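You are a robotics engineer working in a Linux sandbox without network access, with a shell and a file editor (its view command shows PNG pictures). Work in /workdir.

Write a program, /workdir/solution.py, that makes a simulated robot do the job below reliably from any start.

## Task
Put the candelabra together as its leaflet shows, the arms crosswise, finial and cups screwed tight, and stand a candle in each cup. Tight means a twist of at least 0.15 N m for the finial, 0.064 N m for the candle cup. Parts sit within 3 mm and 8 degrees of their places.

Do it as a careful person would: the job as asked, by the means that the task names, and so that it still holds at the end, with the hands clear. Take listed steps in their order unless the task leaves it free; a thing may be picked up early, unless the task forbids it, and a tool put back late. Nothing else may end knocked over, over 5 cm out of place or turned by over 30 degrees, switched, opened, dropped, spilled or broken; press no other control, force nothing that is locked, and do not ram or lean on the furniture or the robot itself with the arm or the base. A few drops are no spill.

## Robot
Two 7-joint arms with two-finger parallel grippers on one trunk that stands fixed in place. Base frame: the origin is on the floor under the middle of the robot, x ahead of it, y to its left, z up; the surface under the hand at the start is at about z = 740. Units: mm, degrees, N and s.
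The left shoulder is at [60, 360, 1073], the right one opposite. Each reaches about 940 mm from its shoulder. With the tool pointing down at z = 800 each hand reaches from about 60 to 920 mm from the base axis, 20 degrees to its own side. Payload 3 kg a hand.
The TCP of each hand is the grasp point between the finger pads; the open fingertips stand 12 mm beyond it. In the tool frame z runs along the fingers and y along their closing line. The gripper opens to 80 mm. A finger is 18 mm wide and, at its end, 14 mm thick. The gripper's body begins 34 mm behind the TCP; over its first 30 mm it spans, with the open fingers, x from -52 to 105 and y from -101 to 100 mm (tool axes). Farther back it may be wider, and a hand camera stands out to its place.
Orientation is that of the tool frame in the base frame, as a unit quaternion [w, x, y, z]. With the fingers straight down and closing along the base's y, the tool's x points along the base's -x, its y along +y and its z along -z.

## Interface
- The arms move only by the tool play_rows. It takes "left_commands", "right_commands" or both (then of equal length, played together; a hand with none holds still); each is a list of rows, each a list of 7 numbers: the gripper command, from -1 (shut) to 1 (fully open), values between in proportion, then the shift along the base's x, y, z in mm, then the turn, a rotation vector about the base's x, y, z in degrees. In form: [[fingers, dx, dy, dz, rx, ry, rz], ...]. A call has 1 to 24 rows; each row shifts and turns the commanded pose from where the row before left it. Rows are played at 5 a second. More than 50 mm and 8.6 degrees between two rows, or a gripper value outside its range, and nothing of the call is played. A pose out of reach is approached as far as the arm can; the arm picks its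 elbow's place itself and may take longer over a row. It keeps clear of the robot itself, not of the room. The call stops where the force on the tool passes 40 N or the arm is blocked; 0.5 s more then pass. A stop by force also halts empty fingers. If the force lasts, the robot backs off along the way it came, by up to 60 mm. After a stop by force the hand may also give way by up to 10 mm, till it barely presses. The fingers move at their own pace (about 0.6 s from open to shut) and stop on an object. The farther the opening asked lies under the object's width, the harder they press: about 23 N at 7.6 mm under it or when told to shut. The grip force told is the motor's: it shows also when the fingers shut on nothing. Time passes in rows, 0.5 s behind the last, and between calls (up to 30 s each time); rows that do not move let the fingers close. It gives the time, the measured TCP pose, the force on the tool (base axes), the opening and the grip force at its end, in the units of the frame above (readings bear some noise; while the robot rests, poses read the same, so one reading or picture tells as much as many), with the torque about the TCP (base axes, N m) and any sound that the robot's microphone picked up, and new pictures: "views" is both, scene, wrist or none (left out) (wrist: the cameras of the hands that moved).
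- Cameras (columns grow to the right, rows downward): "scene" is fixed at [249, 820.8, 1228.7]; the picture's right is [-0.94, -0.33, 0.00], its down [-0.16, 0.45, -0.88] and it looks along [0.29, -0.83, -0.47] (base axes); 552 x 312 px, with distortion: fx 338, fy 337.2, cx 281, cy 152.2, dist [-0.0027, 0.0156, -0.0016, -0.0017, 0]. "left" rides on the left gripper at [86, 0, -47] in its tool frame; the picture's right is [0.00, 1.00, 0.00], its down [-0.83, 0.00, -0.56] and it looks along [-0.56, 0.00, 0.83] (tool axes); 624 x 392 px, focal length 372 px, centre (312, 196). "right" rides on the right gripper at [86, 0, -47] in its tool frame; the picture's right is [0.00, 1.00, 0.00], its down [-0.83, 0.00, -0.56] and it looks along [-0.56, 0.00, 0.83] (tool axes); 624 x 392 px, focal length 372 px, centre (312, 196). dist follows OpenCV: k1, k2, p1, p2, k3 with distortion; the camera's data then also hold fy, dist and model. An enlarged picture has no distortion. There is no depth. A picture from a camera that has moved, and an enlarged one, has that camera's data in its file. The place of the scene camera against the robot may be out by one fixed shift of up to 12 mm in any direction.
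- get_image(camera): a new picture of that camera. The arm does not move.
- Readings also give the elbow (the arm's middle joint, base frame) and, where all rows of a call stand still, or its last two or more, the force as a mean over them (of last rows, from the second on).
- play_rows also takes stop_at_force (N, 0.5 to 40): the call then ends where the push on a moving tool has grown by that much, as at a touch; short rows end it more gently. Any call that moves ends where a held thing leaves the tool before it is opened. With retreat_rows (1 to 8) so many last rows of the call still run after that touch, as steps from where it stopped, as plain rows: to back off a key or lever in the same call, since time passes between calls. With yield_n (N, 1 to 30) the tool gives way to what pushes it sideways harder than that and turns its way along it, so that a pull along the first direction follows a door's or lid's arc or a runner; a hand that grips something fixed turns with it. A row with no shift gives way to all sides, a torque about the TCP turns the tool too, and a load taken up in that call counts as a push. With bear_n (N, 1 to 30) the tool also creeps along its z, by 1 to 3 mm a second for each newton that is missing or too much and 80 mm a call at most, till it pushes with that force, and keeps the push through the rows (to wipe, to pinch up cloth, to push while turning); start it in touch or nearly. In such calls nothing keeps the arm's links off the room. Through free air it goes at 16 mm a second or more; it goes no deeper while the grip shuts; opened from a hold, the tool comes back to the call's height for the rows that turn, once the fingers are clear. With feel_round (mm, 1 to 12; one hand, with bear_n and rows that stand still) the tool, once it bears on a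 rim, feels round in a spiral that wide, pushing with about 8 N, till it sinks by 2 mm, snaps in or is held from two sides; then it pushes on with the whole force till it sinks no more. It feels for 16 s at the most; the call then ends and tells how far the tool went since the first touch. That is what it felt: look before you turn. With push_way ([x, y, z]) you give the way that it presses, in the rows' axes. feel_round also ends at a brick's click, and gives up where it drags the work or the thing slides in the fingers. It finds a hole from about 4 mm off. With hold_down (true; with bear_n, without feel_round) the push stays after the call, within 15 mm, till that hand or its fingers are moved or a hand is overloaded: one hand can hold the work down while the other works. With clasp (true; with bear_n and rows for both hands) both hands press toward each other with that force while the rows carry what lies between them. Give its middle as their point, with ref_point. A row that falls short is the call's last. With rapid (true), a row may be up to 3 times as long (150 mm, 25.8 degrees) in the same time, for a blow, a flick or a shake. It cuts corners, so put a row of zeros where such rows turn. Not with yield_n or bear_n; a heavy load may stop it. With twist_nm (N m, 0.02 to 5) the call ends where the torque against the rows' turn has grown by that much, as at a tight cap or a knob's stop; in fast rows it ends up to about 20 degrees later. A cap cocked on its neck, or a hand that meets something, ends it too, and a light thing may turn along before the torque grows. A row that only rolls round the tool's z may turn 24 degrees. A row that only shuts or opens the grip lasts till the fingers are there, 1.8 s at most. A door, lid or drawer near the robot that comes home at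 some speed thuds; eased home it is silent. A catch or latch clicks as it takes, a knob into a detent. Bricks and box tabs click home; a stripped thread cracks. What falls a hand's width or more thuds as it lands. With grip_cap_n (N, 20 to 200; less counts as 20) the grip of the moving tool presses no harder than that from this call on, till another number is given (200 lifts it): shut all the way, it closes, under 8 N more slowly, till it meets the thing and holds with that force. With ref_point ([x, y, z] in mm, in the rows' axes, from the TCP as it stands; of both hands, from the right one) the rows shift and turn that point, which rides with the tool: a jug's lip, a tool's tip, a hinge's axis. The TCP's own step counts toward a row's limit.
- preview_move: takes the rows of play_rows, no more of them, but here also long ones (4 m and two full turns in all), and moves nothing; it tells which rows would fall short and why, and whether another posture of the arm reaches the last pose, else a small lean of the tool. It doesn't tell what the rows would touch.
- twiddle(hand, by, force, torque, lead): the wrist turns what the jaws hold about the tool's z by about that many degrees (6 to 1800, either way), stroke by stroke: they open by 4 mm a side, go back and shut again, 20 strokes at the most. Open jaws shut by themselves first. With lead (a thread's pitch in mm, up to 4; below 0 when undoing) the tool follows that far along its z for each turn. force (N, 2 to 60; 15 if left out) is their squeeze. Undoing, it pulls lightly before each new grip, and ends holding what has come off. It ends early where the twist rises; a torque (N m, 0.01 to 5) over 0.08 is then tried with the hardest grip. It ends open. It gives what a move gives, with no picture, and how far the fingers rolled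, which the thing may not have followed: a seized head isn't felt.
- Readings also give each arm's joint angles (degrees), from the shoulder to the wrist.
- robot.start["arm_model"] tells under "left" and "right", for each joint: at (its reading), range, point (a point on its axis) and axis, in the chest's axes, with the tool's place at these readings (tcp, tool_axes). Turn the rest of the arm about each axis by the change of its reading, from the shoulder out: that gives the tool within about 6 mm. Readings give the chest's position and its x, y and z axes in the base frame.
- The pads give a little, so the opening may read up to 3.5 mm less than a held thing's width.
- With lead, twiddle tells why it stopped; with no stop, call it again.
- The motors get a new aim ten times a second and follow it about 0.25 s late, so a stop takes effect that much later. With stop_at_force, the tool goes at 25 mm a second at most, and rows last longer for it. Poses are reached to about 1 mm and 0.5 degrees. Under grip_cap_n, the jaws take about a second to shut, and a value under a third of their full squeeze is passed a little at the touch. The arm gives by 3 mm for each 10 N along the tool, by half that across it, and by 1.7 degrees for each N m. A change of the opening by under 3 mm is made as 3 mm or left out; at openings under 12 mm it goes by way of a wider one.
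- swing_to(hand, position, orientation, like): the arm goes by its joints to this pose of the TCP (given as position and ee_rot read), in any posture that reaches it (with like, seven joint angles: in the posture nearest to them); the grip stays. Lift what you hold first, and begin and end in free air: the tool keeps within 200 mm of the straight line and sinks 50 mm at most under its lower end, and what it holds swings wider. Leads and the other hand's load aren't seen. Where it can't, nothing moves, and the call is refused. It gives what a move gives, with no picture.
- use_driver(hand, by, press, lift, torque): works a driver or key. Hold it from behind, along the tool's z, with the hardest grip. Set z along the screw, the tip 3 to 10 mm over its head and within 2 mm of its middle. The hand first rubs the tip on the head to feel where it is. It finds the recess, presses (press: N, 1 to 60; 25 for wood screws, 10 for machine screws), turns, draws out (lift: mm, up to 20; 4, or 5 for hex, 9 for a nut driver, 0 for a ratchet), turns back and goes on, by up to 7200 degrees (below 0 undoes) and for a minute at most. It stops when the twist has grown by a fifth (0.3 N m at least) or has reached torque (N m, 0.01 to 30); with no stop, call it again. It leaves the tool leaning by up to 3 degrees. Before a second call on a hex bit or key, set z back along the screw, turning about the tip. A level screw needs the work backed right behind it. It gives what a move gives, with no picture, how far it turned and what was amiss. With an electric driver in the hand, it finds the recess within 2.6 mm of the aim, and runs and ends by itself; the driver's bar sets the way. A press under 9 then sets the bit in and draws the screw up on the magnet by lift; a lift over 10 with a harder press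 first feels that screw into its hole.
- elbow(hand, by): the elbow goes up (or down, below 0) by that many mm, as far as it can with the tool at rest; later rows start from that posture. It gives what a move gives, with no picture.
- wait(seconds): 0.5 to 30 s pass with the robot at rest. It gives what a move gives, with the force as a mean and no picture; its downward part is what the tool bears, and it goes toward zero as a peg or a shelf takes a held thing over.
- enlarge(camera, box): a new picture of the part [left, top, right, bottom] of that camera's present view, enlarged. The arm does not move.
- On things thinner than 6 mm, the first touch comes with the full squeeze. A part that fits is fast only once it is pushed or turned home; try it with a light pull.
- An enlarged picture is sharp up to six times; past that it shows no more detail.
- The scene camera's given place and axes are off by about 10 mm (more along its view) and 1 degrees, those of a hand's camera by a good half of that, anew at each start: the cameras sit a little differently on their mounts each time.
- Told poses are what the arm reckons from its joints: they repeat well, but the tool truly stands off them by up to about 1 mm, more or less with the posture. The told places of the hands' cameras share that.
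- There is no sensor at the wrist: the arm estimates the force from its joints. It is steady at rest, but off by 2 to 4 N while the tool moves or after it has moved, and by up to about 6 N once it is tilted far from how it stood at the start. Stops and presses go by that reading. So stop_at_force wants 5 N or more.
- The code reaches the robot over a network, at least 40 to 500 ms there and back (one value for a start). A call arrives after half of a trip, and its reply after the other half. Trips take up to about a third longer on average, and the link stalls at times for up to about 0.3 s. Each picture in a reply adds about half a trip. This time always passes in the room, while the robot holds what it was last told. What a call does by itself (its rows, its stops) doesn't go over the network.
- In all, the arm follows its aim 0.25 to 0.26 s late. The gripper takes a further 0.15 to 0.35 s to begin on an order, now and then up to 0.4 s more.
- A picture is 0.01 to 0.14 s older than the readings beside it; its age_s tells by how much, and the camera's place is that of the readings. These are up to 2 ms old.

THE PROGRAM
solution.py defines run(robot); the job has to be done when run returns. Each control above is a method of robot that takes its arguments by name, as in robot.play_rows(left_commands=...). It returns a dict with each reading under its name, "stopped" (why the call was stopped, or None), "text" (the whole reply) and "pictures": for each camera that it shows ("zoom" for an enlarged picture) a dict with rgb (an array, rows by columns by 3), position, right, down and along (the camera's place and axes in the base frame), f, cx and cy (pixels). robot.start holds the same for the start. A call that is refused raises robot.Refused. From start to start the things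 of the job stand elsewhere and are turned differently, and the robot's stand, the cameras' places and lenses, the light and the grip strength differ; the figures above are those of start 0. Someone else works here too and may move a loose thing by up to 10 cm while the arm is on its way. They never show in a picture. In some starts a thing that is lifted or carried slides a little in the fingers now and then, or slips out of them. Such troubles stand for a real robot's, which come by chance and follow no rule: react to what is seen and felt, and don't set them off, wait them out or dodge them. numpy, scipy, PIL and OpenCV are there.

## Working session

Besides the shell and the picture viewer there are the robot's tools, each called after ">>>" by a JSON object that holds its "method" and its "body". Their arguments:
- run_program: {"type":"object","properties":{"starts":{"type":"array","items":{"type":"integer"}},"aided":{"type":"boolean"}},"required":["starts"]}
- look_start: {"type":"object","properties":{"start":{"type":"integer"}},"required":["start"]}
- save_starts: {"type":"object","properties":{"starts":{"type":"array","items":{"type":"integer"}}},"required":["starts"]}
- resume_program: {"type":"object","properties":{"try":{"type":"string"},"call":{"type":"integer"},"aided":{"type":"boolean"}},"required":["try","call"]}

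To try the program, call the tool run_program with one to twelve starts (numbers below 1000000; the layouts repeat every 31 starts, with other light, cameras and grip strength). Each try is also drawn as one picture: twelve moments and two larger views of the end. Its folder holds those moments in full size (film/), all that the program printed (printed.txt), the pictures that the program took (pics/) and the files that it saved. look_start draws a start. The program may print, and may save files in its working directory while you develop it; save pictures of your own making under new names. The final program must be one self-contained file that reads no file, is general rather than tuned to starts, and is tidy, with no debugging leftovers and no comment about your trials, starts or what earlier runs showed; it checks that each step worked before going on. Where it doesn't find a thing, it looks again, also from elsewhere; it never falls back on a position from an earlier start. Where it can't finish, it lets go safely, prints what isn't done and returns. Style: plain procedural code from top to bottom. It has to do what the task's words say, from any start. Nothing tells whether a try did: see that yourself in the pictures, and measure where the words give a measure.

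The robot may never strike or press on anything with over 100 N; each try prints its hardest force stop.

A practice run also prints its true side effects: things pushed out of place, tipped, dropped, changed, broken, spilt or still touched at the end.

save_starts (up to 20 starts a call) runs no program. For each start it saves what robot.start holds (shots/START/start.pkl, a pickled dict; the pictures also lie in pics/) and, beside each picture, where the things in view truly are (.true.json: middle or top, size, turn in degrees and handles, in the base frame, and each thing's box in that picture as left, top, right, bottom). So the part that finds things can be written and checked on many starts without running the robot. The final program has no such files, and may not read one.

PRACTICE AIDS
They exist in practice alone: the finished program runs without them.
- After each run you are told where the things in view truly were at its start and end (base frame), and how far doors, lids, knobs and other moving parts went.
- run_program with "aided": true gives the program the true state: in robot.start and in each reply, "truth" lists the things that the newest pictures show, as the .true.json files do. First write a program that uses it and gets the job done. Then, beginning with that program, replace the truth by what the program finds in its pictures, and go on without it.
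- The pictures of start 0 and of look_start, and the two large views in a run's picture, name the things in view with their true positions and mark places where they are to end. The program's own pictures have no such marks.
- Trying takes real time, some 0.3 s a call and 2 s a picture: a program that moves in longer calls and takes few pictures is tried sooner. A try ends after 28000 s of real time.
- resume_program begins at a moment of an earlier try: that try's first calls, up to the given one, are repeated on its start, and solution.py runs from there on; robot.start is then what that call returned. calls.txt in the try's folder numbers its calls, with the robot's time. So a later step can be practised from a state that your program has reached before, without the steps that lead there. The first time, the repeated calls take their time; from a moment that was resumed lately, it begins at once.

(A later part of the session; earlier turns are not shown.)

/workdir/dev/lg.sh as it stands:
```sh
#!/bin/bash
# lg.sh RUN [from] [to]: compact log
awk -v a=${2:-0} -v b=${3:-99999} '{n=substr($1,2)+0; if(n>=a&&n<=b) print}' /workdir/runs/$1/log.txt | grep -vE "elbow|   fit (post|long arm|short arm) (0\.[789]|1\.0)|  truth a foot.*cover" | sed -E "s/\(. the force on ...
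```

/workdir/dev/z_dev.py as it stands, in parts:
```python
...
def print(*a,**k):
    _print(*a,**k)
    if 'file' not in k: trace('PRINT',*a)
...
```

```bash
cd /workdir; W=150 dev/lg.sh 036_start101 | grep -E "PRINT|shift|drag|found|width finial|width bead|left the|gone" | sed -E "s/\.0\b//g" | head -50; for s in 102 107 109 110; do echo == $s; W=150 dev/lg.sh 036_start$s | grep -A5 -E "PRINT setback" | grep -E "PRINT|found|gone|shift|drag" | sed -E "s/\.0\b//g"; done
```

```text
#63 t106 shift cup right <542.9,-55.9,740 y140.7 t0> <440,40,740 y140.7 t0>
#83 t170 shift candle right <611.1,-225.9,740 y0 t0> <580,-320,740 y0 t0>
#101 t209 shift post right <679.1,-106,740 y6.7 t0> <580,-90,740 y0 t0>
#240 t468 shift bead left <347.9,225.4,740 y0 t0> <400,200,740 y0 t0>
#249 t488 width bead left 37.90 44.10 [-189.8, 15.1, -0.1]
#250 t488    reply ['stopped in row 4 (left hand): the held thing left the tool; the commanded pose is now the measured one']
#250 t490 PRINT setback: the bead slipped out of the fingers
#263 t517    found bead <347.2,223.3,740 y0 t0> 0.39 {'bead': 1}
#263 t517 shift bead left <347.2,223.3,740 y0 t0> <400,200,740 y0 t0>
#272 t536 width bead left 35.30 44.70 [-39.7, -15, 0.2]
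#289 t570 width bead left 34.80 44.10 [-39.9, -0.2, -0.1]
#381 t738 shift finial left <704.7,32.6,753.5 y-130.5 t90> <595.8,104.5,753.5 y-10.5 t90>
#390 t756 width finial left 25.90 44.10 [-130.6, 0.1, -0]
#401 t780 shift finial left <595.8,104.3,753.5 y-10.5 t90> <620,100,740 y-130.5 t0>
#417 t815 width finial left 25.70 43.80 [-190.2, 30, -0.2]
#419 t816    reply ['stopped in row 4 (left hand): the held thing left the tool; the commanded pose is now the measured one']
#419 t818 PRINT setback: the finial slipped out of the fingers
#432 t843    found finial <592.5,80.2,753.5 y-10.4 t90> 0.86 {'finial': 1}
#432 t843 shift finial left <592.5,80.2,753.5 y-10.4 t90> <600,80,740 y-130.4 t0>
#447 t879 width finial left 25.40 44.40 [-190.5, 29.9, 0.1]
#454 t894    reply ['stopped in row 9 (left hand): the held thing left the tool; the commanded pose is now the measured one']
#454 t897 PRINT setback: the finial slipped out of the fingers
#464 t914    found finial <578.8,121.5,753.5 y-140.6 t90> 0.62 {'finial': 1}
#464 t914 shift finial left <578.8,121.5,753.5 y-140.6 t90> <551.3,76.9,753.5 y69.4 t90>
#473 t933 width finial left 25.40 43.70 [-140.5, 0.1, 0.2]
#475 t935    reply ['stopped in row 13 (left hand): the held thing left the tool; the commanded pose is now the measured one']
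#475 t938 PRINT setback: the finial slipped out of the fingers
#484 t955    found finial <553.9,132.4,753.5 y-80 t90> 0.87 {'finial': 1}
#484 t955 shift finial left <553.9,132.4,753.5 y-80 t90> <535.7,115.7,753.5 y10 t90>
#492 t972 width finial left 25.40 43.90 [-79.6, 0, 0.2]
#503 t996 shift finial left <535.8,115.7,753.5 y10 t90> <560,120,740 y-110 t0>
#519 t1029 width finial left 25.40 44.30 [-170.6, 30, -0]
#546 t1086 width finial left 25.70 43.80 [70, 0.2, 0]
#960 t2381 PRINT the candelabra is complete
== 102
#481 t955 PRINT setback: the cup slipped out of the fingers
#491 t970    found cup <842.5,-430.1,750.2 y2.4 t57> 0.62 {'cup': 1}
#491 t970 shift cup right <378.1,-233.2,740 y88 t0> <420,-260,740 y88 t0>
== 107
#282 t414 PRINT setback: the long arm does not go on
#289 t423    found {}
#341 t507 PRINT setback: the bead slipped out of the fingers
#349 t520    found bead <771.9,-55.4,740 y0 t0> 0.50 {'bead': 1}
== 109
#133 t189 PRINT setback: the bell cover is not where it was seen
#141 t202    found {}
#394 t576 PRINT setback: the finial slipped out of the fingers
#404 t592    found finial <535.1,429.3,753.5 y60.7 t90> 0.44 {'finial': 1}
#404 t592 shift finial left <535.1,429.3,753.5 y60.7 t90> <540,420,740 y-179.3 t0>
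== 110
#245 t387 PRINT setback: the short arm is not where it was seen
#255 t403    found short arm <566.4,130.6,740 y71.4 t0> 0.65 {'short arm': 1}
```

```bash
cd /workdir; python3 - <<'E'
import glob,re
for d in sorted(glob.glob('runs/036_*')):
    out=[];cur=None
    for l in open(d+'/log.txt'):
        if ' screw ' in l and 'CHECK' not in l: cur=[l.split()[3][:3],[],None,None];out.append(cur)
        elif 'twiddle' in l and 'reply' not in l: cur[1].append(int(float(l.split()[3])))
        elif 'snug' in l: cur[2]=l.split()[3];cur[3]=l.split()[4]
    print(d[-3:],' | '.join('%s %s %s@%s'%(k,'/'.join(map(str,t)),q,a[:-1]) for k,t,a,q in out))
E
grep -h -i "sound\|crack\|thud\|click" runs/036_*/log.txt | cut -c1-160 | sed -E 's/^#[0-9]+ t[0-9]+//' | sort | uniq -c | sort -rn | head
```

```text
100 fin 2171 0.36@9.4 | cup 1054 0.27@3.8 | cup 1082 0.41@2.2 | cup 1063 0.24@1.0 | cup 1064 0.54@3.8
101 fin 2172 0.32@11.2 | cup 1081 0.42@1.0 | cup 1082 0.32@3.8 | cup 1063 0.30@13.0 | cup 1075 0.45@1.0
102 fin 2172 0.28@2.1 | cup 1043 0.63@1.0 | cup 1064 0.66@2.2 | cup 1070 0.21@3.8 | cup 1064 0.24@1.0
103 fin 2172 0.28@3.3 | cup 1064 0.28@5.7 | cup 1077 0.59@2.2 | cup 1064 0.25@1.0 | cup 1078 0.40@5.7
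104 fin 2171 0.32@6.1 | cup 1067 0.38@3.8 | cup 1064 0.52@2.2 | cup 1064 0.48@3.8 | cup 1075 0.45@2.2
105 fin 2171 0.33@7.7 | cup 1074 0.28@7.8 | cup 1064 0.52@1.0 | cup 1064 0.43@3.8 | cup 1064 0.45@3.8
106 fin 2183 0.30@17.4 | cup 1067 0.28@2.2 | cup 1064 0.46@2.2 | cup 1064 0.24@3.8 | cup 1064 0.40@5.7
107 fin 2172 0.29@1.0 | cup 1070 0.56@7.8 | cup 1077 0.40@1.0 | cup 1064 0.36@2.2 | cup 1071 0.55@7.8
108 fin 2123 0.34@1.0 | cup 1077 0.38@1.0 | cup 1064 0.40@2.2 | cup 1063 0.46@1.0 | cup 1063 0.42@1.0
109 fin 2192 0.31@7.7 | cup 1061 0.42@2.2 | cup 1085 0.49@2.2 | cup 1064 0.28@3.8 | cup 1063 0.22@1.0
110 fin 2123 0.32@2.1 | cup 1064 0.64@2.2 | cup 1063 0.69@3.8 | cup 1064 0.23@2.2 | cup 1064 0.34@5.7
111 fin 2183 0.31@6.1 | cup 1042 0.24@3.8 | cup 1064 0.46@5.7 | cup 1075 0.42@13.0 | cup 1064 0.49@2.2
```

>>> {"method": "run_program", "body": {"starts": [112,113,114,115,116,117,118,119,120,121,122,123]}}

```text
start 112: the program ran to its end; ended at 1851 s after 877 calls; force stops 0; side effects: none; picture: runs/037_start112/film.png
truly, at the start (base frame, mm): candelabra foot middle [675.0, -42.0, 813.0], turned -91.0 degrees; bell cover middle [501.0, 63.0, 758.0], turned 116.0 degrees; long arm middle [788.0, 299.0, 752.0], turned -96.0 degrees; black bead middle [808.0, -53.0, 758.0], turned -156.0 degrees; short arm middle [687.0, 128.0, 751.0], turned -96.0 degrees; collar middle [582.0, 214.0, 746.0], turned 5.0 degrees; votive candle middle [664.0, -211.0, 763.0], turned 103.0 degrees; votive candle middle [775.0, -179.0, 763.0], turned 148.0 degrees; votive candle middle [550.0, -289.0, 763.0], turned -27.0 degrees; votive candle middle [743.0, -335.0, 763.0], turned -140.0 degrees; finial middle [612.0, 385.0, 753.0], turned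 -142.0 degrees; candle cup middle [595.0, -179.0, 759.0], turned 164.0 degrees; candle cup middle [513.0, -30.0, 759.0], turned -35.0 degrees; candle cup middle [634.0, -291.0, 759.0], turned 62.0 degrees; candle cup middle [809.0, 70.0, 759.0], turned 80.0 degrees
truly, at the end (base frame, mm): candelabra foot middle [492.0, -60.0, 812.0], turned -92.0 degrees; bell cover middle [492.0, -59.0, 778.0], turned 99.0 degrees; long arm middle [492.0, -60.0, 808.0], turned 178.0 degrees; black bead middle [493.0, -60.0, 828.0], turned -129.0 degrees; short arm middle [491.0, -61.0, 857.0], turned -92.0 degrees; collar middle [491.0, -61.0, 866.0], turned 4.0 degrees; votive candle middle [591.0, -64.0, 850.0], turned -171.0 degrees; votive candle middle [493.0, 4.0, 899.0], turned 96.0 degrees; votive candle middle [391.0, -56.0, 850.0], turned 151.0 degrees; votive candle middle [489.0, -125.0, 899.0], turned -3.0 degrees; finial middle [492.0, -60.0, 896.0], turned -98.0 degrees; candle cup middle [592.0, -65.0, 830.0], turned -117.0 degrees; candle cup middle [392.0, -56.0, 830.0], turned 52.0 degrees; candle cup middle [494.0, 3.0, 879.0], turned -80.0 degrees; candle cup middle [489.0, -125.0, 879.0], turned 149.0 degrees
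the candelabra is complete

start 113: the program ran to its end; ended at 1901 s after 836 calls; force stops 0; side effects: none; picture: runs/037_start113/film.png
truly, at the start (base frame, mm): candelabra foot middle [720.0, -70.0, 813.0], turned -109.0 degrees; bell cover middle [903.0, 252.0, 758.0], turned 38.0 degrees; long arm middle [741.0, 304.0, 752.0], turned 89.0 degrees; black bead middle [808.0, 81.0, 758.0], turned 35.0 degrees; short arm middle [659.0, 133.0, 751.0], turned -90.0 degrees; collar middle [739.0, 66.0, 746.0], turned 106.0 degrees; votive candle middle [805.0, -526.0, 763.0], turned 163.0 degrees; votive candle middle [472.0, -353.0, 763.0], turned 84.0 degrees; votive candle middle [626.0, -356.0, 763.0], turned 135.0 degrees; votive candle middle [424.0, -203.0, 763.0], turned 22.0 degrees; finial middle [487.0, 77.0, 753.0], turned 133.0 degrees; candle cup middle [735.0, -375.0, 759.0], turned -171.0 degrees; candle cup middle [523.0, -156.0, 759.0], turned -12.0 degrees; candle cup middle [808.0, -332.0, 759.0], turned 47.0 degrees; candle cup middle [508.0, -79.0, 759.0], turned 69.0 degrees
truly, at the end (base frame, mm): candelabra foot middle [610.0, -26.0, 812.0], turned -93.0 degrees; bell cover middle [610.0, -26.0, 778.0], turned -19.0 degrees; long arm middle [610.0, -25.0, 808.0], turned -3.0 degrees; black bead middle [609.0, -25.0, 828.0], turned 93.0 degrees; short arm middle [609.0, -26.0, 857.0], turned -93.0 degrees; collar middle [609.0, -26.0, 866.0], turned 96.0 degrees; votive candle middle [606.0, -91.0, 899.0], turned -20.0 degrees; votive candle middle [613.0, 39.0, 899.0], turned 21.0 degrees; votive candle middle [509.0, -21.0, 850.0], turned -47.0 degrees; votive candle middle [711.0, -30.0, 850.0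], turned 99.0 degrees; finial middle [610.0, -26.0, 896.0], turned 6.0 degrees; candle cup middle [607.0, -90.0, 879.0], turned -172.0 degrees; candle cup middle [710.0, -30.0, 830.0], turned 77.0 degrees; candle cup middle [612.0, 38.0, 879.0], turned -27.0 degrees; candle cup middle [510.0, -21.0, 830.0], turned -114.0 degrees
the candelabra is complete

start 114: the program ran to its end; ended at 1805 s after 836 calls; force stops 0; side effects: none; picture: runs/037_start114/film.png
truly, at the start (base frame, mm): candelabra foot middle [691.0, -200.0, 813.0], turned 160.0 degrees; bell cover middle [668.0, 1.0, 758.0], turned 68.0 degrees; long arm middle [712.0, 206.0, 752.0], turned -91.0 degrees; black bead middle [809.0, 211.0, 758.0], turned 157.0 degrees; short arm middle [564.0, 94.0, 751.0], turned 103.0 degrees; collar middle [448.0, -37.0, 746.0], turned 141.0 degrees; votive candle middle [874.0, -298.0, 763.0], turned 178.0 degrees; votive candle middle [579.0, -419.0, 763.0], turned -149.0 degrees; votive candle middle [408.0, -289.0, 763.0], turned -63.0 degrees; votive candle middle [577.0, -593.0, 763.0], turned -10.0 degrees; finial middle [554.0, 289.0, 753.0], turned -159.0 degrees; candle cup middle [470.0, -593.0, 759.0], turned -152.0 degrees; candle cup middle [491.0, -497.0, 759.0], turned -15.0 degrees; candle cup middle [654.0, -371.0, 759.0], turned -49.0 degrees; candle cup middle [497.0, -249.0, 759.0], turned -168.0 degrees; candelabra leaflet middle [895.0, -46.0, 873.0], turned -87.0 degrees
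truly, at the end (base frame, mm): candelabra foot middle [582.0, -90.0, 812.0], turned 178.0 degrees; bell cover middle [582.0, -90.0, 778.0], turned 59.0 degrees; long arm middle [582.0, -90.0, 808.0], turned 177.0 degrees; black bead middle [582.0, -91.0, 828.0], turned 126.0 degrees; short arm middle [582.0, -91.0, 857.0], turned 89.0 degrees; collar middle [583.0, -91.0, 866.0], turned 139.0 degrees; votive candle middle [583.0, -26.0, 899.0], turned 47.0 degrees; votive candle middle [481.0, -84.0, 850.0], turned 28.0 degrees; votive candle middle [683.0, -95.0, 850.0], turned 13.0 degrees; votive candle middle [581.0, -154.0, 899.0], turned 20.0 degrees; finial middle [582.0, -90.0, 896.0], turned -120.0 degrees; candle cup middle [581.0, -155.0, 879.0], turned -124.0 degrees; candle cup middle [583.0, -27.0, 879.0], turned -79.0 degrees; candle cup middle [482.0, -85.0, 830.0], turned 137.0 degrees; candle cup middle [682.0, -95.0, 830.0], turned -86.0 degrees
the candelabra is complete

start 115: the program ran to its end; ended at 1045 s after 666 calls; force stops 0; side effects: none; picture: runs/037_start115/film.png
truly, at the start (base frame, mm): candelabra foot middle [555.0, -230.0, 813.0], turned 101.0 degrees; bell cover middle [585.0, 31.0, 758.0], turned -88.0 degrees; long arm middle [751.0, 156.0, 752.0], turned 92.0 degrees; black bead middle [919.0, 233.0, 758.0], turned 71.0 degrees; short arm middle [585.0, 201.0, 751.0], turned 90.0 degrees; collar middle [822.0, 383.0, 746.0], turned -67.0 degrees; votive candle middle [693.0, -303.0, 763.0], turned 36.0 degrees; votive candle middle [452.0, -390.0, 763.0], turned -150.0 degrees; votive candle middle [643.0, -120.0, 763.0], turned -4.0 degrees; votive candle middle [617.0, -374.0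, 763.0], turned 79.0 degrees; finial middle [652.0, 199.0, 753.0], turned 54.0 degrees; candle cup middle [797.0, -165.0, 759.0], turned -118.0 degrees; candle cup middle [428.0, -221.0, 759.0], turned -69.0 degrees; candle cup middle [504.0, -78.0, 759.0], turned -14.0 degrees; candle cup middle [758.0, -72.0, 759.0], turned -144.0 degrees
truly, at the end (base frame, mm): candelabra foot middle [491.0, -30.0, 813.0], turned 90.0 degrees; bell cover middle [490.0, -30.0, 778.0], turned -86.0 degrees; long arm middle [491.0, -30.0, 808.0], turned -178.0 degrees; black bead middle [974.0, 197.0, 758.0], turned 40.0 degrees; short arm middle [585.0, 201.0, 751.0], turned 90.0 degrees; collar middle [721.0, 380.0, 746.0], turned -67.0 degrees; votive candle middle [693.0, -303.0, 763.0], turned 36.0 degrees; votive candle middle [452.0, -390.0, 763.0], turned -150.0 degrees; votive candle middle [643.0, -120.0, 763.0], turned -4.0 degrees; votive candle middle [617.0, -374.0, 763.0], turned 79.0 degrees; finial middle [652.0, 199.0, 753.0], turned 54.0 degrees; candle cup middle [797.0, -165.0, 759.0], turned -118.0 degrees; candle cup middle [428.0, -221.0, 759.0], turned -69.0 degrees; candle cup middle [681.0, -199.0, 759.0], turned -14.0 degrees; candle cup middle [758.0, -72.0, 759.0], turned -144.0 degrees
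setback: the fingers missed the bell cover
setback: the collar slipped out of the fingers
setback: there is no way to take the bead
setback: there is no way to take the bead
setback: there is no way to take the bead
setback: the bead slipped out of the fingers
setback: there is no way to take the bead
setback: the bead has moved
setback: there is no way to take the bead
setback: there is no way to take the bead
setback: there is no way to take the bead
not finished, as there is no way to take the bead; not in place: 1 x bead, 1 x short arm, 1 x collar, 1 x finial, 4 x cup, 4 x candle

start 116: the program ran to its end; ended at 1810 s after 808 calls; force stops 0; side effects: none; picture: runs/037_start116/film.png
truly, at the start (base frame, mm): candelabra foot middle [651.0, -61.0, 813.0], turned 78.0 degrees; bell cover middle [429.0, 41.0, 758.0], turned 14.0 degrees; long arm middle [782.0, 202.0, 752.0], turned -77.0 degrees; black bead middle [397.0, 179.0, 758.0], turned 139.0 degrees; short arm middle [663.0, 190.0, 751.0], turned 68.0 degrees; collar middle [468.0, 232.0, 746.0], turned -101.0 degrees; votive candle middle [801.0, -115.0, 763.0], turned -89.0 degrees; votive candle middle [659.0, -371.0, 763.0], turned 60.0 degrees; votive candle middle [485.0, -165.0, 763.0], turned -143.0 degrees; votive candle middle [736.0, -295.0, 763.0], turned -8.0 degrees; finial middle [825.0, 411.0, 753.0], turned -82.0 degrees; candle cup middle [768.0, -229.0, 759.0], turned -163.0 degrees; candle cup middle [908.0, -417.0, 759.0], turned 77.0 degrees; candle cup middle [791.0, -44.0, 759.0], turned 145.0 degrees; candle cup middle [658.0, -217.0, 759.0], turned 160.0 degrees; candelabra leaflet middle [954.0, -29.0, 873.0], turned -90.0 degrees
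truly, at the end (base frame, mm): candelabra foot middle [580.0, -63.0, 812.0], turned 86.0 degrees; bell cover middle [580.0, -63.0, 778.0], turned 10.0 degrees; long arm middle [580.0, -64.0, 808.0], turned -4.0 degrees; black bead middle [580.0, -65.0, 828.0], turned 130.0 degrees; short arm middle [580.0, -63.0, 857.0], turned -93.0 degrees; collar middle [580.0, -64.0, 866.0], turned -107.0 degrees; votive candle middle [480.0, -58.0, 850.0], turned -123.0 degrees; votive candle middle [576.0, -128.0, 899.0], turned -163.0 degrees; votive candle middle [680.0, -71.0, 850.0], turned 152.0 degrees; votive candle middle [583.0, 2.0, 899.0], turned -63.0 degrees; finial middle [580.0, -63.0, 896.0], turned -84.0 degrees; candle cup middle [584.0, 1.0, 879.0], turned 127.0 degrees; candle cup middle [576.0, -127.0, 879.0], turned -4.0 degrees; candle cup middle [480.0, -57.0, 830.0], turned 1.0 degrees; candle cup middle [680.0, -71.0, 830.0], turned -110.0 degrees
the candelabra is complete

start 117: the program ran to its end; ended at 1988 s after 1042 calls; force stops 0; side effects: none; picture: runs/037_start117/film.png
truly, at the start (base frame, mm): candelabra foot middle [479.0, -177.0, 813.0], turned -95.0 degrees; bell cover middle [466.0, 50.0, 758.0], turned -12.0 degrees; long arm middle [826.0, 220.0, 752.0], turned -91.0 degrees; black bead middle [831.0, -35.0, 758.0], turned -20.0 degrees; short arm middle [730.0, 194.0, 751.0], turned 66.0 degrees; collar middle [763.0, 355.0, 746.0], turned -44.0 degrees; votive candle middle [784.0, -321.0, 763.0], turned 52.0 degrees; votive candle middle [731.0, -143.0, 763.0], turned 105.0 degrees; votive candle middle [711.0, -219.0, 763.0], turned 4.0 degrees; votive candle middle [788.0, -529.0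, 763.0], turned 107.0 degrees; finial middle [701.0, -37.0, 753.0], turned -16.0 degrees; candle cup middle [620.0, 75.0, 759.0], turned 113.0 degrees; candle cup middle [540.0, -44.0, 759.0], turned -87.0 degrees; candle cup middle [805.0, -392.0, 759.0], turned -37.0 degrees; candle cup middle [611.0, -227.0, 759.0], turned 58.0 degrees; candelabra leaflet middle [1006.0, -72.0, 873.0], turned -89.0 degrees
truly, at the end (base frame, mm): candelabra foot middle [491.0, -61.0, 812.0], turned -92.0 degrees; bell cover middle [490.0, -60.0, 778.0], turned -11.0 degrees; long arm middle [491.0, -61.0, 808.0], turned -180.0 degrees; black bead middle [490.0, -61.0, 828.0], turned 8.0 degrees; short arm middle [491.0, -62.0, 857.0], turned 90.0 degrees; collar middle [491.0, -62.0, 866.0], turned -42.0 degrees; votive candle middle [490.0, 3.0, 899.0], turned 2.0 degrees; votive candle middle [592.0, -62.0, 850.0], turned -165.0 degrees; votive candle middle [390.0, -62.0, 850.0], turned 175.0 degrees; votive candle middle [490.0, -127.0, 899.0], turned -113.0 degrees; finial middle [491.0, -61.0, 896.0], turned -111.0 degrees; candle cup middle [391.0, -62.0, 830.0], turned -75.0 degrees; candle cup middle [591.0, -61.0, 830.0], turned -178.0 degrees; candle cup middle [491.0, -126.0, 879.0], turned -44.0 degrees; candle cup middle [490.0, 2.0, 879.0], turned -87.0 degrees
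setback: the foot is not where it was
setback: the candle does not go on
the candelabra is complete

start 118: the program ran to its end; ended at 1965 s after 866 calls; force stops 0; side effects: none; picture: runs/037_start118/film.png
truly, at the start (base frame, mm): candelabra foot middle [664.0, -85.0, 813.0], turned -104.0 degrees; bell cover middle [580.0, 149.0, 758.0], turned -89.0 degrees; long arm middle [878.0, 366.0, 752.0], turned -100.0 degrees; black bead middle [704.0, 55.0, 758.0], turned -130.0 degrees; short arm middle [730.0, 184.0, 751.0], turned -89.0 degrees; collar middle [499.0, 131.0, 746.0], turned 129.0 degrees; votive candle middle [888.0, -301.0, 763.0], turned -75.0 degrees; votive candle middle [786.0, -146.0, 763.0], turned 152.0 degrees; votive candle middle [446.0, -351.0, 763.0], turned -9.0 degrees; votive candle middle [837.0, -391.0, 763.0], turned -31.0 degrees; finial middle [441.0, 186.0, 753.0], turned 10.0 degrees; candle cup middle [661.0, -268.0, 759.0], turned 173.0 degrees; candle cup middle [751.0, -292.0, 759.0], turned -36.0 degrees; candle cup middle [481.0, -244.0, 759.0], turned 132.0 degrees; candle cup middle [494.0, -121.0, 759.0], turned -82.0 degrees
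truly, at the end (base frame, mm): candelabra foot middle [572.0, -93.0, 812.0], turned -97.0 degrees; bell cover middle [572.0, -94.0, 778.0], turned -88.0 degrees; long arm middle [572.0, -93.0, 808.0], turned -7.0 degrees; black bead middle [573.0, -93.0, 828.0], turned -139.0 degrees; short arm middle [572.0, -94.0, 857.0], turned -97.0 degrees; collar middle [572.0, -93.0, 866.0], turned 122.0 degrees; votive candle middle [565.0, -157.0, 899.0], turned -34.0 degrees; votive candle middle [672.0, -105.0, 850.0], turned -55.0 degrees; votive candle middle [472.0, -81.0, 850.0], turned 173.0 degrees; votive candle middle [579.0, -29.0, 899.0], turned -78.0 degrees; finial middle [572.0, -93.0, 896.0], turned 44.0 degrees; candle cup middle [473.0, -81.0, 830.0], turned -14.0 degrees; candle cup middle [564.0, -157.0, 879.0], turned -44.0 degrees; candle cup middle [671.0, -105.0, 830.0], turned -138.0 degrees; candle cup middle [580.0, -30.0, 879.0], turned -159.0 degrees
setback: the bead slipped out of the fingers
setback: the finial slipped out of the fingers
setback: the candle slipped out of the fingers
the candelabra is complete

start 119: the program ran to its end; ended at 1853 s after 918 calls; force stops 0; side effects: none; picture: runs/037_start119/film.png
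truly, at the start (base frame, mm): candelabra foot middle [725.0, -40.0, 813.0], turned -90.0 degrees; bell cover middle [607.0, 321.0, 758.0], turned -30.0 degrees; long arm middle [743.0, 220.0, 752.0], turned 178.0 degrees; black bead middle [431.0, 103.0, 758.0], turned -135.0 degrees; short arm middle [730.0, 143.0, 751.0], turned 173.0 degrees; collar middle [560.0, 171.0, 746.0], turned 50.0 degrees; votive candle middle [802.0, -271.0, 763.0], turned -131.0 degrees; votive candle middle [567.0, -282.0, 763.0], turned 59.0 degrees; votive candle middle [956.0, -322.0, 763.0], turned 158.0 degrees; votive candle middle [595.0, -47.0, 763.0], turned -112.0 degrees; finial middle [792.0, 355.0, 753.0], turned -127.0 degrees; candle cup middle [730.0, -316.0, 759.0], turned 49.0 degrees; candle cup middle [775.0, -166.0, 759.0], turned -168.0 degrees; candle cup middle [551.0, -116.0, 759.0], turned 99.0 degrees; candle cup middle [840.0, 27.0, 759.0], turned 159.0 degrees; candelabra leaflet middle [996.0, -29.0, 873.0], turned -90.0 degrees
truly, at the end (base frame, mm): candelabra foot middle [610.0, -32.0, 812.0], turned -94.0 degrees; bell cover middle [610.0, -32.0, 778.0], turned -30.0 degrees; long arm middle [610.0, -32.0, 808.0], turned 178.0 degrees; black bead middle [610.0, -32.0, 828.0], turned -137.0 degrees; short arm middle [610.0, -32.0, 857.0], turned -92.0 degrees; collar middle [610.0, -33.0, 866.0], turned 44.0 degrees; votive candle middle [612.0, 33.0, 899.0], turned 167.0 degrees; votive candle middle [509.0, -29.0, 850.0], turned -122.0 degrees; votive candle middle [608.0, -97.0, 899.0], turned -124.0 degrees; votive candle middle [711.0, -36.0, 850.0], turned -26.0 degrees; finial middle [610.0, -32.0, 896.0], turned -103.0 degrees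; candle cup middle [613.0, 32.0, 879.0], turned -20.0 degrees; candle cup middle [510.0, -29.0, 830.0], turned 11.0 degrees; candle cup middle [710.0, -36.0, 830.0], turned -170.0 degrees; candle cup middle [608.0, -96.0, 879.0], turned -145.0 degrees
setback: the post is not where it was seen
setback: the cup slipped out of the fingers
the candelabra is complete

start 120: the program ran to its end; ended at 1791 s after 822 calls; force stops 0; side effects: none; picture: runs/037_start120/film.png
truly, at the start (base frame, mm): candelabra foot middle [757.0, -26.0, 813.0], turned 101.0 degrees; bell cover middle [579.0, 75.0, 758.0], turned -63.0 degrees; long arm middle [388.0, 67.0, 752.0], turned 88.0 degrees; black bead middle [693.0, 212.0, 758.0], turned 91.0 degrees; short arm middle [611.0, -85.0, 751.0], turned 97.0 degrees; collar middle [619.0, 313.0, 746.0], turned -10.0 degrees; votive candle middle [623.0, -254.0, 763.0], turned 47.0 degrees; votive candle middle [655.0, -357.0, 763.0], turned 34.0 degrees; votive candle middle [737.0, -338.0, 763.0], turned -59.0 degrees; votive candle middle [566.0, -465.0, 763.0], turned 28.0 degrees; finial middle [676.0, 114.0, 753.0], turned 0.0 degrees; candle cup middle [759.0, -189.0, 759.0], turned -99.0 degrees; candle cup middle [501.0, -93.0, 759.0], turned -56.0 degrees; candle cup middle [684.0, -160.0, 759.0], turned 97.0 degrees; candle cup middle [881.0, -399.0, 759.0], turned -14.0 degrees
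truly, at the end (base frame, mm): candelabra foot middle [608.0, -31.0, 812.0], turned 85.0 degrees; bell cover middle [608.0, -31.0, 778.0], turned -69.0 degrees; long arm middle [608.0, -31.0, 808.0], turned -3.0 degrees; black bead middle [608.0, -31.0, 828.0], turned 88.0 degrees; short arm middle [609.0, -31.0, 857.0], turned 87.0 degrees; collar middle [609.0, -31.0, 866.0], turned -20.0 degrees; votive candle middle [708.0, -36.0, 850.0], turned 125.0 degrees; votive candle middle [508.0, -26.0, 850.0], turned -149.0 degrees; votive candle middle [611.0, 34.0, 899.0], turned -113.0 degrees; votive candle middle [605.0, -95.0, 899.0], turned 165.0 degrees; finial middle [608.0, -31.0, 896.0], turned 51.0 degrees; candle cup middle [509.0, -26.0, 830.0], turned 83.0 degrees; candle cup middle [612.0, 33.0, 879.0], turned -125.0 degrees; candle cup middle [708.0, -36.0, 830.0], turned 176.0 degrees; candle cup middle [605.0, -94.0, 879.0], turned -99.0 degrees
the candelabra is complete

start 121: the program ran to its end; ended at 1832 s after 853 calls; force stops 0; side effects: none; picture: runs/037_start121/film.png
truly, at the start (base frame, mm): candelabra foot middle [627.0, -112.0, 813.0], turned 167.0 degrees; bell cover middle [707.0, 258.0, 758.0], turned 125.0 degrees; long arm middle [821.0, 358.0, 752.0], turned 107.0 degrees; black bead middle [498.0, 338.0, 758.0], turned 24.0 degrees; short arm middle [576.0, 160.0, 751.0], turned 179.0 degrees; collar middle [718.0, 35.0, 746.0], turned -141.0 degrees; votive candle middle [793.0, -98.0, 763.0], turned 103.0 degrees; votive candle middle [581.0, -278.0, 763.0], turned -17.0 degrees; votive candle middle [509.0, -199.0, 763.0], turned 129.0 degrees; votive candle middle [498.0, -403.0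, 763.0], turned -48.0 degrees; finial middle [402.0, 138.0, 753.0], turned 55.0 degrees; candle cup middle [701.0, -277.0, 759.0], turned -21.0 degrees; candle cup middle [910.0, -344.0, 759.0], turned -89.0 degrees; candle cup middle [615.0, -397.0, 759.0], turned 120.0 degrees; candle cup middle [780.0, -245.0, 759.0], turned 97.0 degrees
truly, at the end (base frame, mm): candelabra foot middle [580.0, -62.0, 812.0], turned 178.0 degrees; bell cover middle [580.0, -62.0, 778.0], turned 118.0 degrees; long arm middle [580.0, -61.0, 808.0], turned 179.0 degrees; black bead middle [580.0, -62.0, 828.0], turned 23.0 degrees; short arm middle [579.0, -62.0, 857.0], turned 89.0 degrees; collar middle [580.0, -62.0, 866.0], turned -143.0 degrees; votive candle middle [580.0, 3.0, 899.0], turned 32.0 degrees; votive candle middle [479.0, -59.0, 850.0], turned 162.0 degrees; votive candle middle [681.0, -65.0, 850.0], turned -101.0 degrees; votive candle middle [578.0, -127.0, 899.0], turned 100.0 degrees; finial middle [580.0, -62.0, 896.0], turned 97.0 degrees; candle cup middle [680.0, -64.0, 830.0], turned 68.0 degrees; candle cup middle [578.0, -126.0, 879.0], turned -29.0 degrees; candle cup middle [581.0, 2.0, 879.0], turned 54.0 degrees; candle cup middle [480.0, -59.0, 830.0], turned -76.0 degrees
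setback: the short arm slipped out of the fingers
the candelabra is complete

start 122: the program ran to its end; ended at 2015 s after 1046 calls; force stops 0; side effects: none; picture: runs/037_start122/film.png
truly, at the start (base frame, mm): candelabra foot middle [728.0, -185.0, 813.0], turned -35.0 degrees; bell cover middle [687.0, -4.0, 758.0], turned 83.0 degrees; long arm middle [795.0, 292.0, 752.0], turned -93.0 degrees; black bead middle [470.0, 47.0, 758.0], turned 153.0 degrees; short arm middle [601.0, 305.0, 751.0], turned 2.0 degrees; collar middle [598.0, 403.0, 746.0], turned -55.0 degrees; votive candle middle [804.0, -337.0, 763.0], turned 71.0 degrees; votive candle middle [586.0, -171.0, 763.0], turned 178.0 degrees; votive candle middle [690.0, -379.0, 763.0], turned 29.0 degrees; votive candle middle [584.0, -262.0, 763.0], turned 0.0 degrees; finial middle [744.0, 75.0, 753.0], turned -142.0 degrees; candle cup middle [555.0, 125.0, 759.0], turned -14.0 degrees; candle cup middle [601.0, -77.0, 759.0], turned 179.0 degrees; candle cup middle [477.0, -280.0, 759.0], turned -65.0 degrees; candle cup middle [759.0, -11.0, 759.0], turned -165.0 degrees
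truly, at the end (base frame, mm): candelabra foot middle [491.0, -61.0, 812.0], turned -2.0 degrees; bell cover middle [491.0, -62.0, 778.0], turned 79.0 degrees; long arm middle [491.0, -62.0, 808.0], turned 178.0 degrees; black bead middle [490.0, -62.0, 828.0], turned -30.0 degrees; short arm middle [491.0, -62.0, 857.0], turned -92.0 degrees; collar middle [491.0, -62.0, 866.0], turned -57.0 degrees; votive candle middle [488.0, -125.0, 899.0], turned -149.0 degrees; votive candle middle [591.0, -65.0, 850.0], turned -145.0 degrees; votive candle middle [492.0, 3.0, 899.0], turned -26.0 degrees; votive candle middle [390.0, -59.0, 850.0], turned 178.0 degrees; finial middle [491.0, -61.0, 896.0], turned 40.0 degrees; candle cup middle [391.0, -58.0, 830.0], turned 153.0 degrees; candle cup middle [591.0, -65.0, 830.0], turned 99.0 degrees; candle cup middle [493.0, 2.0, 879.0], turned 156.0 degrees; candle cup middle [488.0, -126.0, 879.0], turned -173.0 degrees
setback: the bell cover is not where it was seen
setback: the foot is not where it was
setback: the candle does not go on
the candelabra is complete

start 123: the program ran to its end; ended at 1996 s after 916 calls; force stops 0; side effects: none; picture: runs/037_start123/film.png
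truly, at the start (base frame, mm): candelabra foot middle [567.0, -249.0, 813.0], turned -166.0 degrees; bell cover middle [472.0, 177.0, 758.0], turned -56.0 degrees; long arm middle [762.0, 166.0, 752.0], turned -84.0 degrees; black bead middle [776.0, -44.0, 758.0], turned 138.0 degrees; short arm middle [639.0, 189.0, 751.0], turned 50.0 degrees; collar middle [916.0, 235.0, 746.0], turned 24.0 degrees; votive candle middle [738.0, -431.0, 763.0], turned 47.0 degrees; votive candle middle [759.0, -233.0, 763.0], turned -175.0 degrees; votive candle middle [585.0, -500.0, 763.0], turned -2.0 degrees; votive candle middle [582.0, -410.0, 763.0], turned 2.0 degrees; finial middle [682.0, -8.0, 753.0], turned 105.0 degrees; candle cup middle [743.0, -165.0, 759.0], turned -77.0 degrees; candle cup middle [521.0, 5.0, 759.0], turned 5.0 degrees; candle cup middle [597.0, -5.0, 759.0], turned -82.0 degrees; candle cup middle [844.0, -311.0, 759.0], turned -179.0 degrees
truly, at the end (base frame, mm): candelabra foot middle [488.0, -121.0, 812.0], turned 177.0 degrees; bell cover middle [489.0, -121.0, 778.0], turned -61.0 degrees; long arm middle [488.0, -121.0, 808.0], turned -3.0 degrees; black bead middle [488.0, -121.0, 828.0], turned 140.0 degrees; short arm middle [488.0, -120.0, 857.0], turned 87.0 degrees; collar middle [488.0, -121.0, 866.0], turned -70.0 degrees; votive candle middle [485.0, -185.0, 899.0], turned -165.0 degrees; votive candle middle [589.0, -126.0, 850.0], turned -138.0 degrees; votive candle middle [491.0, -56.0, 899.0], turned 17.0 degrees; votive candle middle [389.0, -116.0, 850.0], turned 180.0 degrees; finial middle [488.0, -121.0, 896.0], turned -95.0 degrees; candle cup middle [492.0, -56.0, 879.0], turned 138.0 degrees; candle cup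 middle [388.0, -115.0, 830.0], turned 89.0 degrees; candle cup middle [588.0, -126.0, 830.0], turned 19.0 degrees; candle cup middle [485.0, -184.0, 879.0], turned -17.0 degrees
setback: the foot is not where it was
the candelabra is complete
```

```bash
cd /workdir; ls; ls dev; wc -l src/*; cat mk.sh; cat dev/lg.sh; ls runs | tail -30
```

```text
__pycache__
dev
lay.png
lay.py
mk.sh
ortho.py
pics
reach.py
runs
sc_a.png
sc_b.png
sc_c.png
shots
solution.py
src
src_old1
src_old2
src_old3
src_old4
start0
tab.py
tab.txt
v.png
v1.png
v2.png
v3.png
v_bead.png
v_bell.png
v_cand.png
v_coll.png
v_cup.png
v_fini.png
v_long.png
v_shor.png
a.txt
aimv.py
b.txt
cal0.pkl
cal0.py
dbg1.py
dbg2.py
dbg3.py
dbg4.py
e1.py
e10.py
e11.py
e12.py
e13.py
e14.py
e15.py
e16.py
e17.py
e2.py
e3.py
e4.py
e5.py
e6.py
e7.py
e8.py
e9.py
ff.py
ff2.py
g1.py
heldv.py
hv.py
jl.sh
last.py
lf.sh
lg.sh
lib0.py
mont.py
p1.py
p2.py
p3.py
p4.py
p5.py
pv.py
rooms.pkl
runviews.py
shapecal.py
sub.py
t1.py
t10.py
t11.py
t12.py
t13.py
t14.py
t2.py
t3.py
t4.py
t5.py
t6.py
t7.py
t8.py
t9.py
vis.py
wr.py
wr2.npy
wr2.py
x_collar.py
x_touch.py
z_dev.py
   72 src/a_head.py
   90 src/b_shapes.py
  257 src/c_fit.py
  217 src/d_arm.py
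  159 src/e_find.py
  450 src/f_plan.py
  241 src/g_track.py
  356 src/h_act.py
  127 src/i_job.py
 1969 total
#!/bin/bash
# mk.sh [experiment file]: development build
cd /workdir; cat src/[a-y]_*.py dev/z_dev.py $1 > solution.py; python3 -m py_compile solution.py
#!/bin/bash
# lg.sh RUN [from] [to]: compact log
awk -v a=${2:-0} -v b=${3:-99999} '{n=substr($1,2)+0; if(n>=a&&n<=b) print}' /workdir/runs/$1/log.txt | grep -vE "elbow|   fit (post|long arm|short arm) (0\.[789]|1\.0)|  truth a foot.*cover" | sed -E "s/\(. the force on the tool changed.*//; s/hand\): the force on the tool changed.*/force/" | cut -c1-${W:-150}
034_start4
034_start9
035_start1
035_start14
035_start22
035_start4
036_start100
036_start101
036_start102
036_start103
036_start104
036_start105
036_start106
036_start107
036_start108
036_start109
036_start110
036_start111
037_start112
037_start113
037_start114
037_start115
037_start116
037_start117
037_start118
037_start119
037_start120
037_start121
037_start122
037_start123
```

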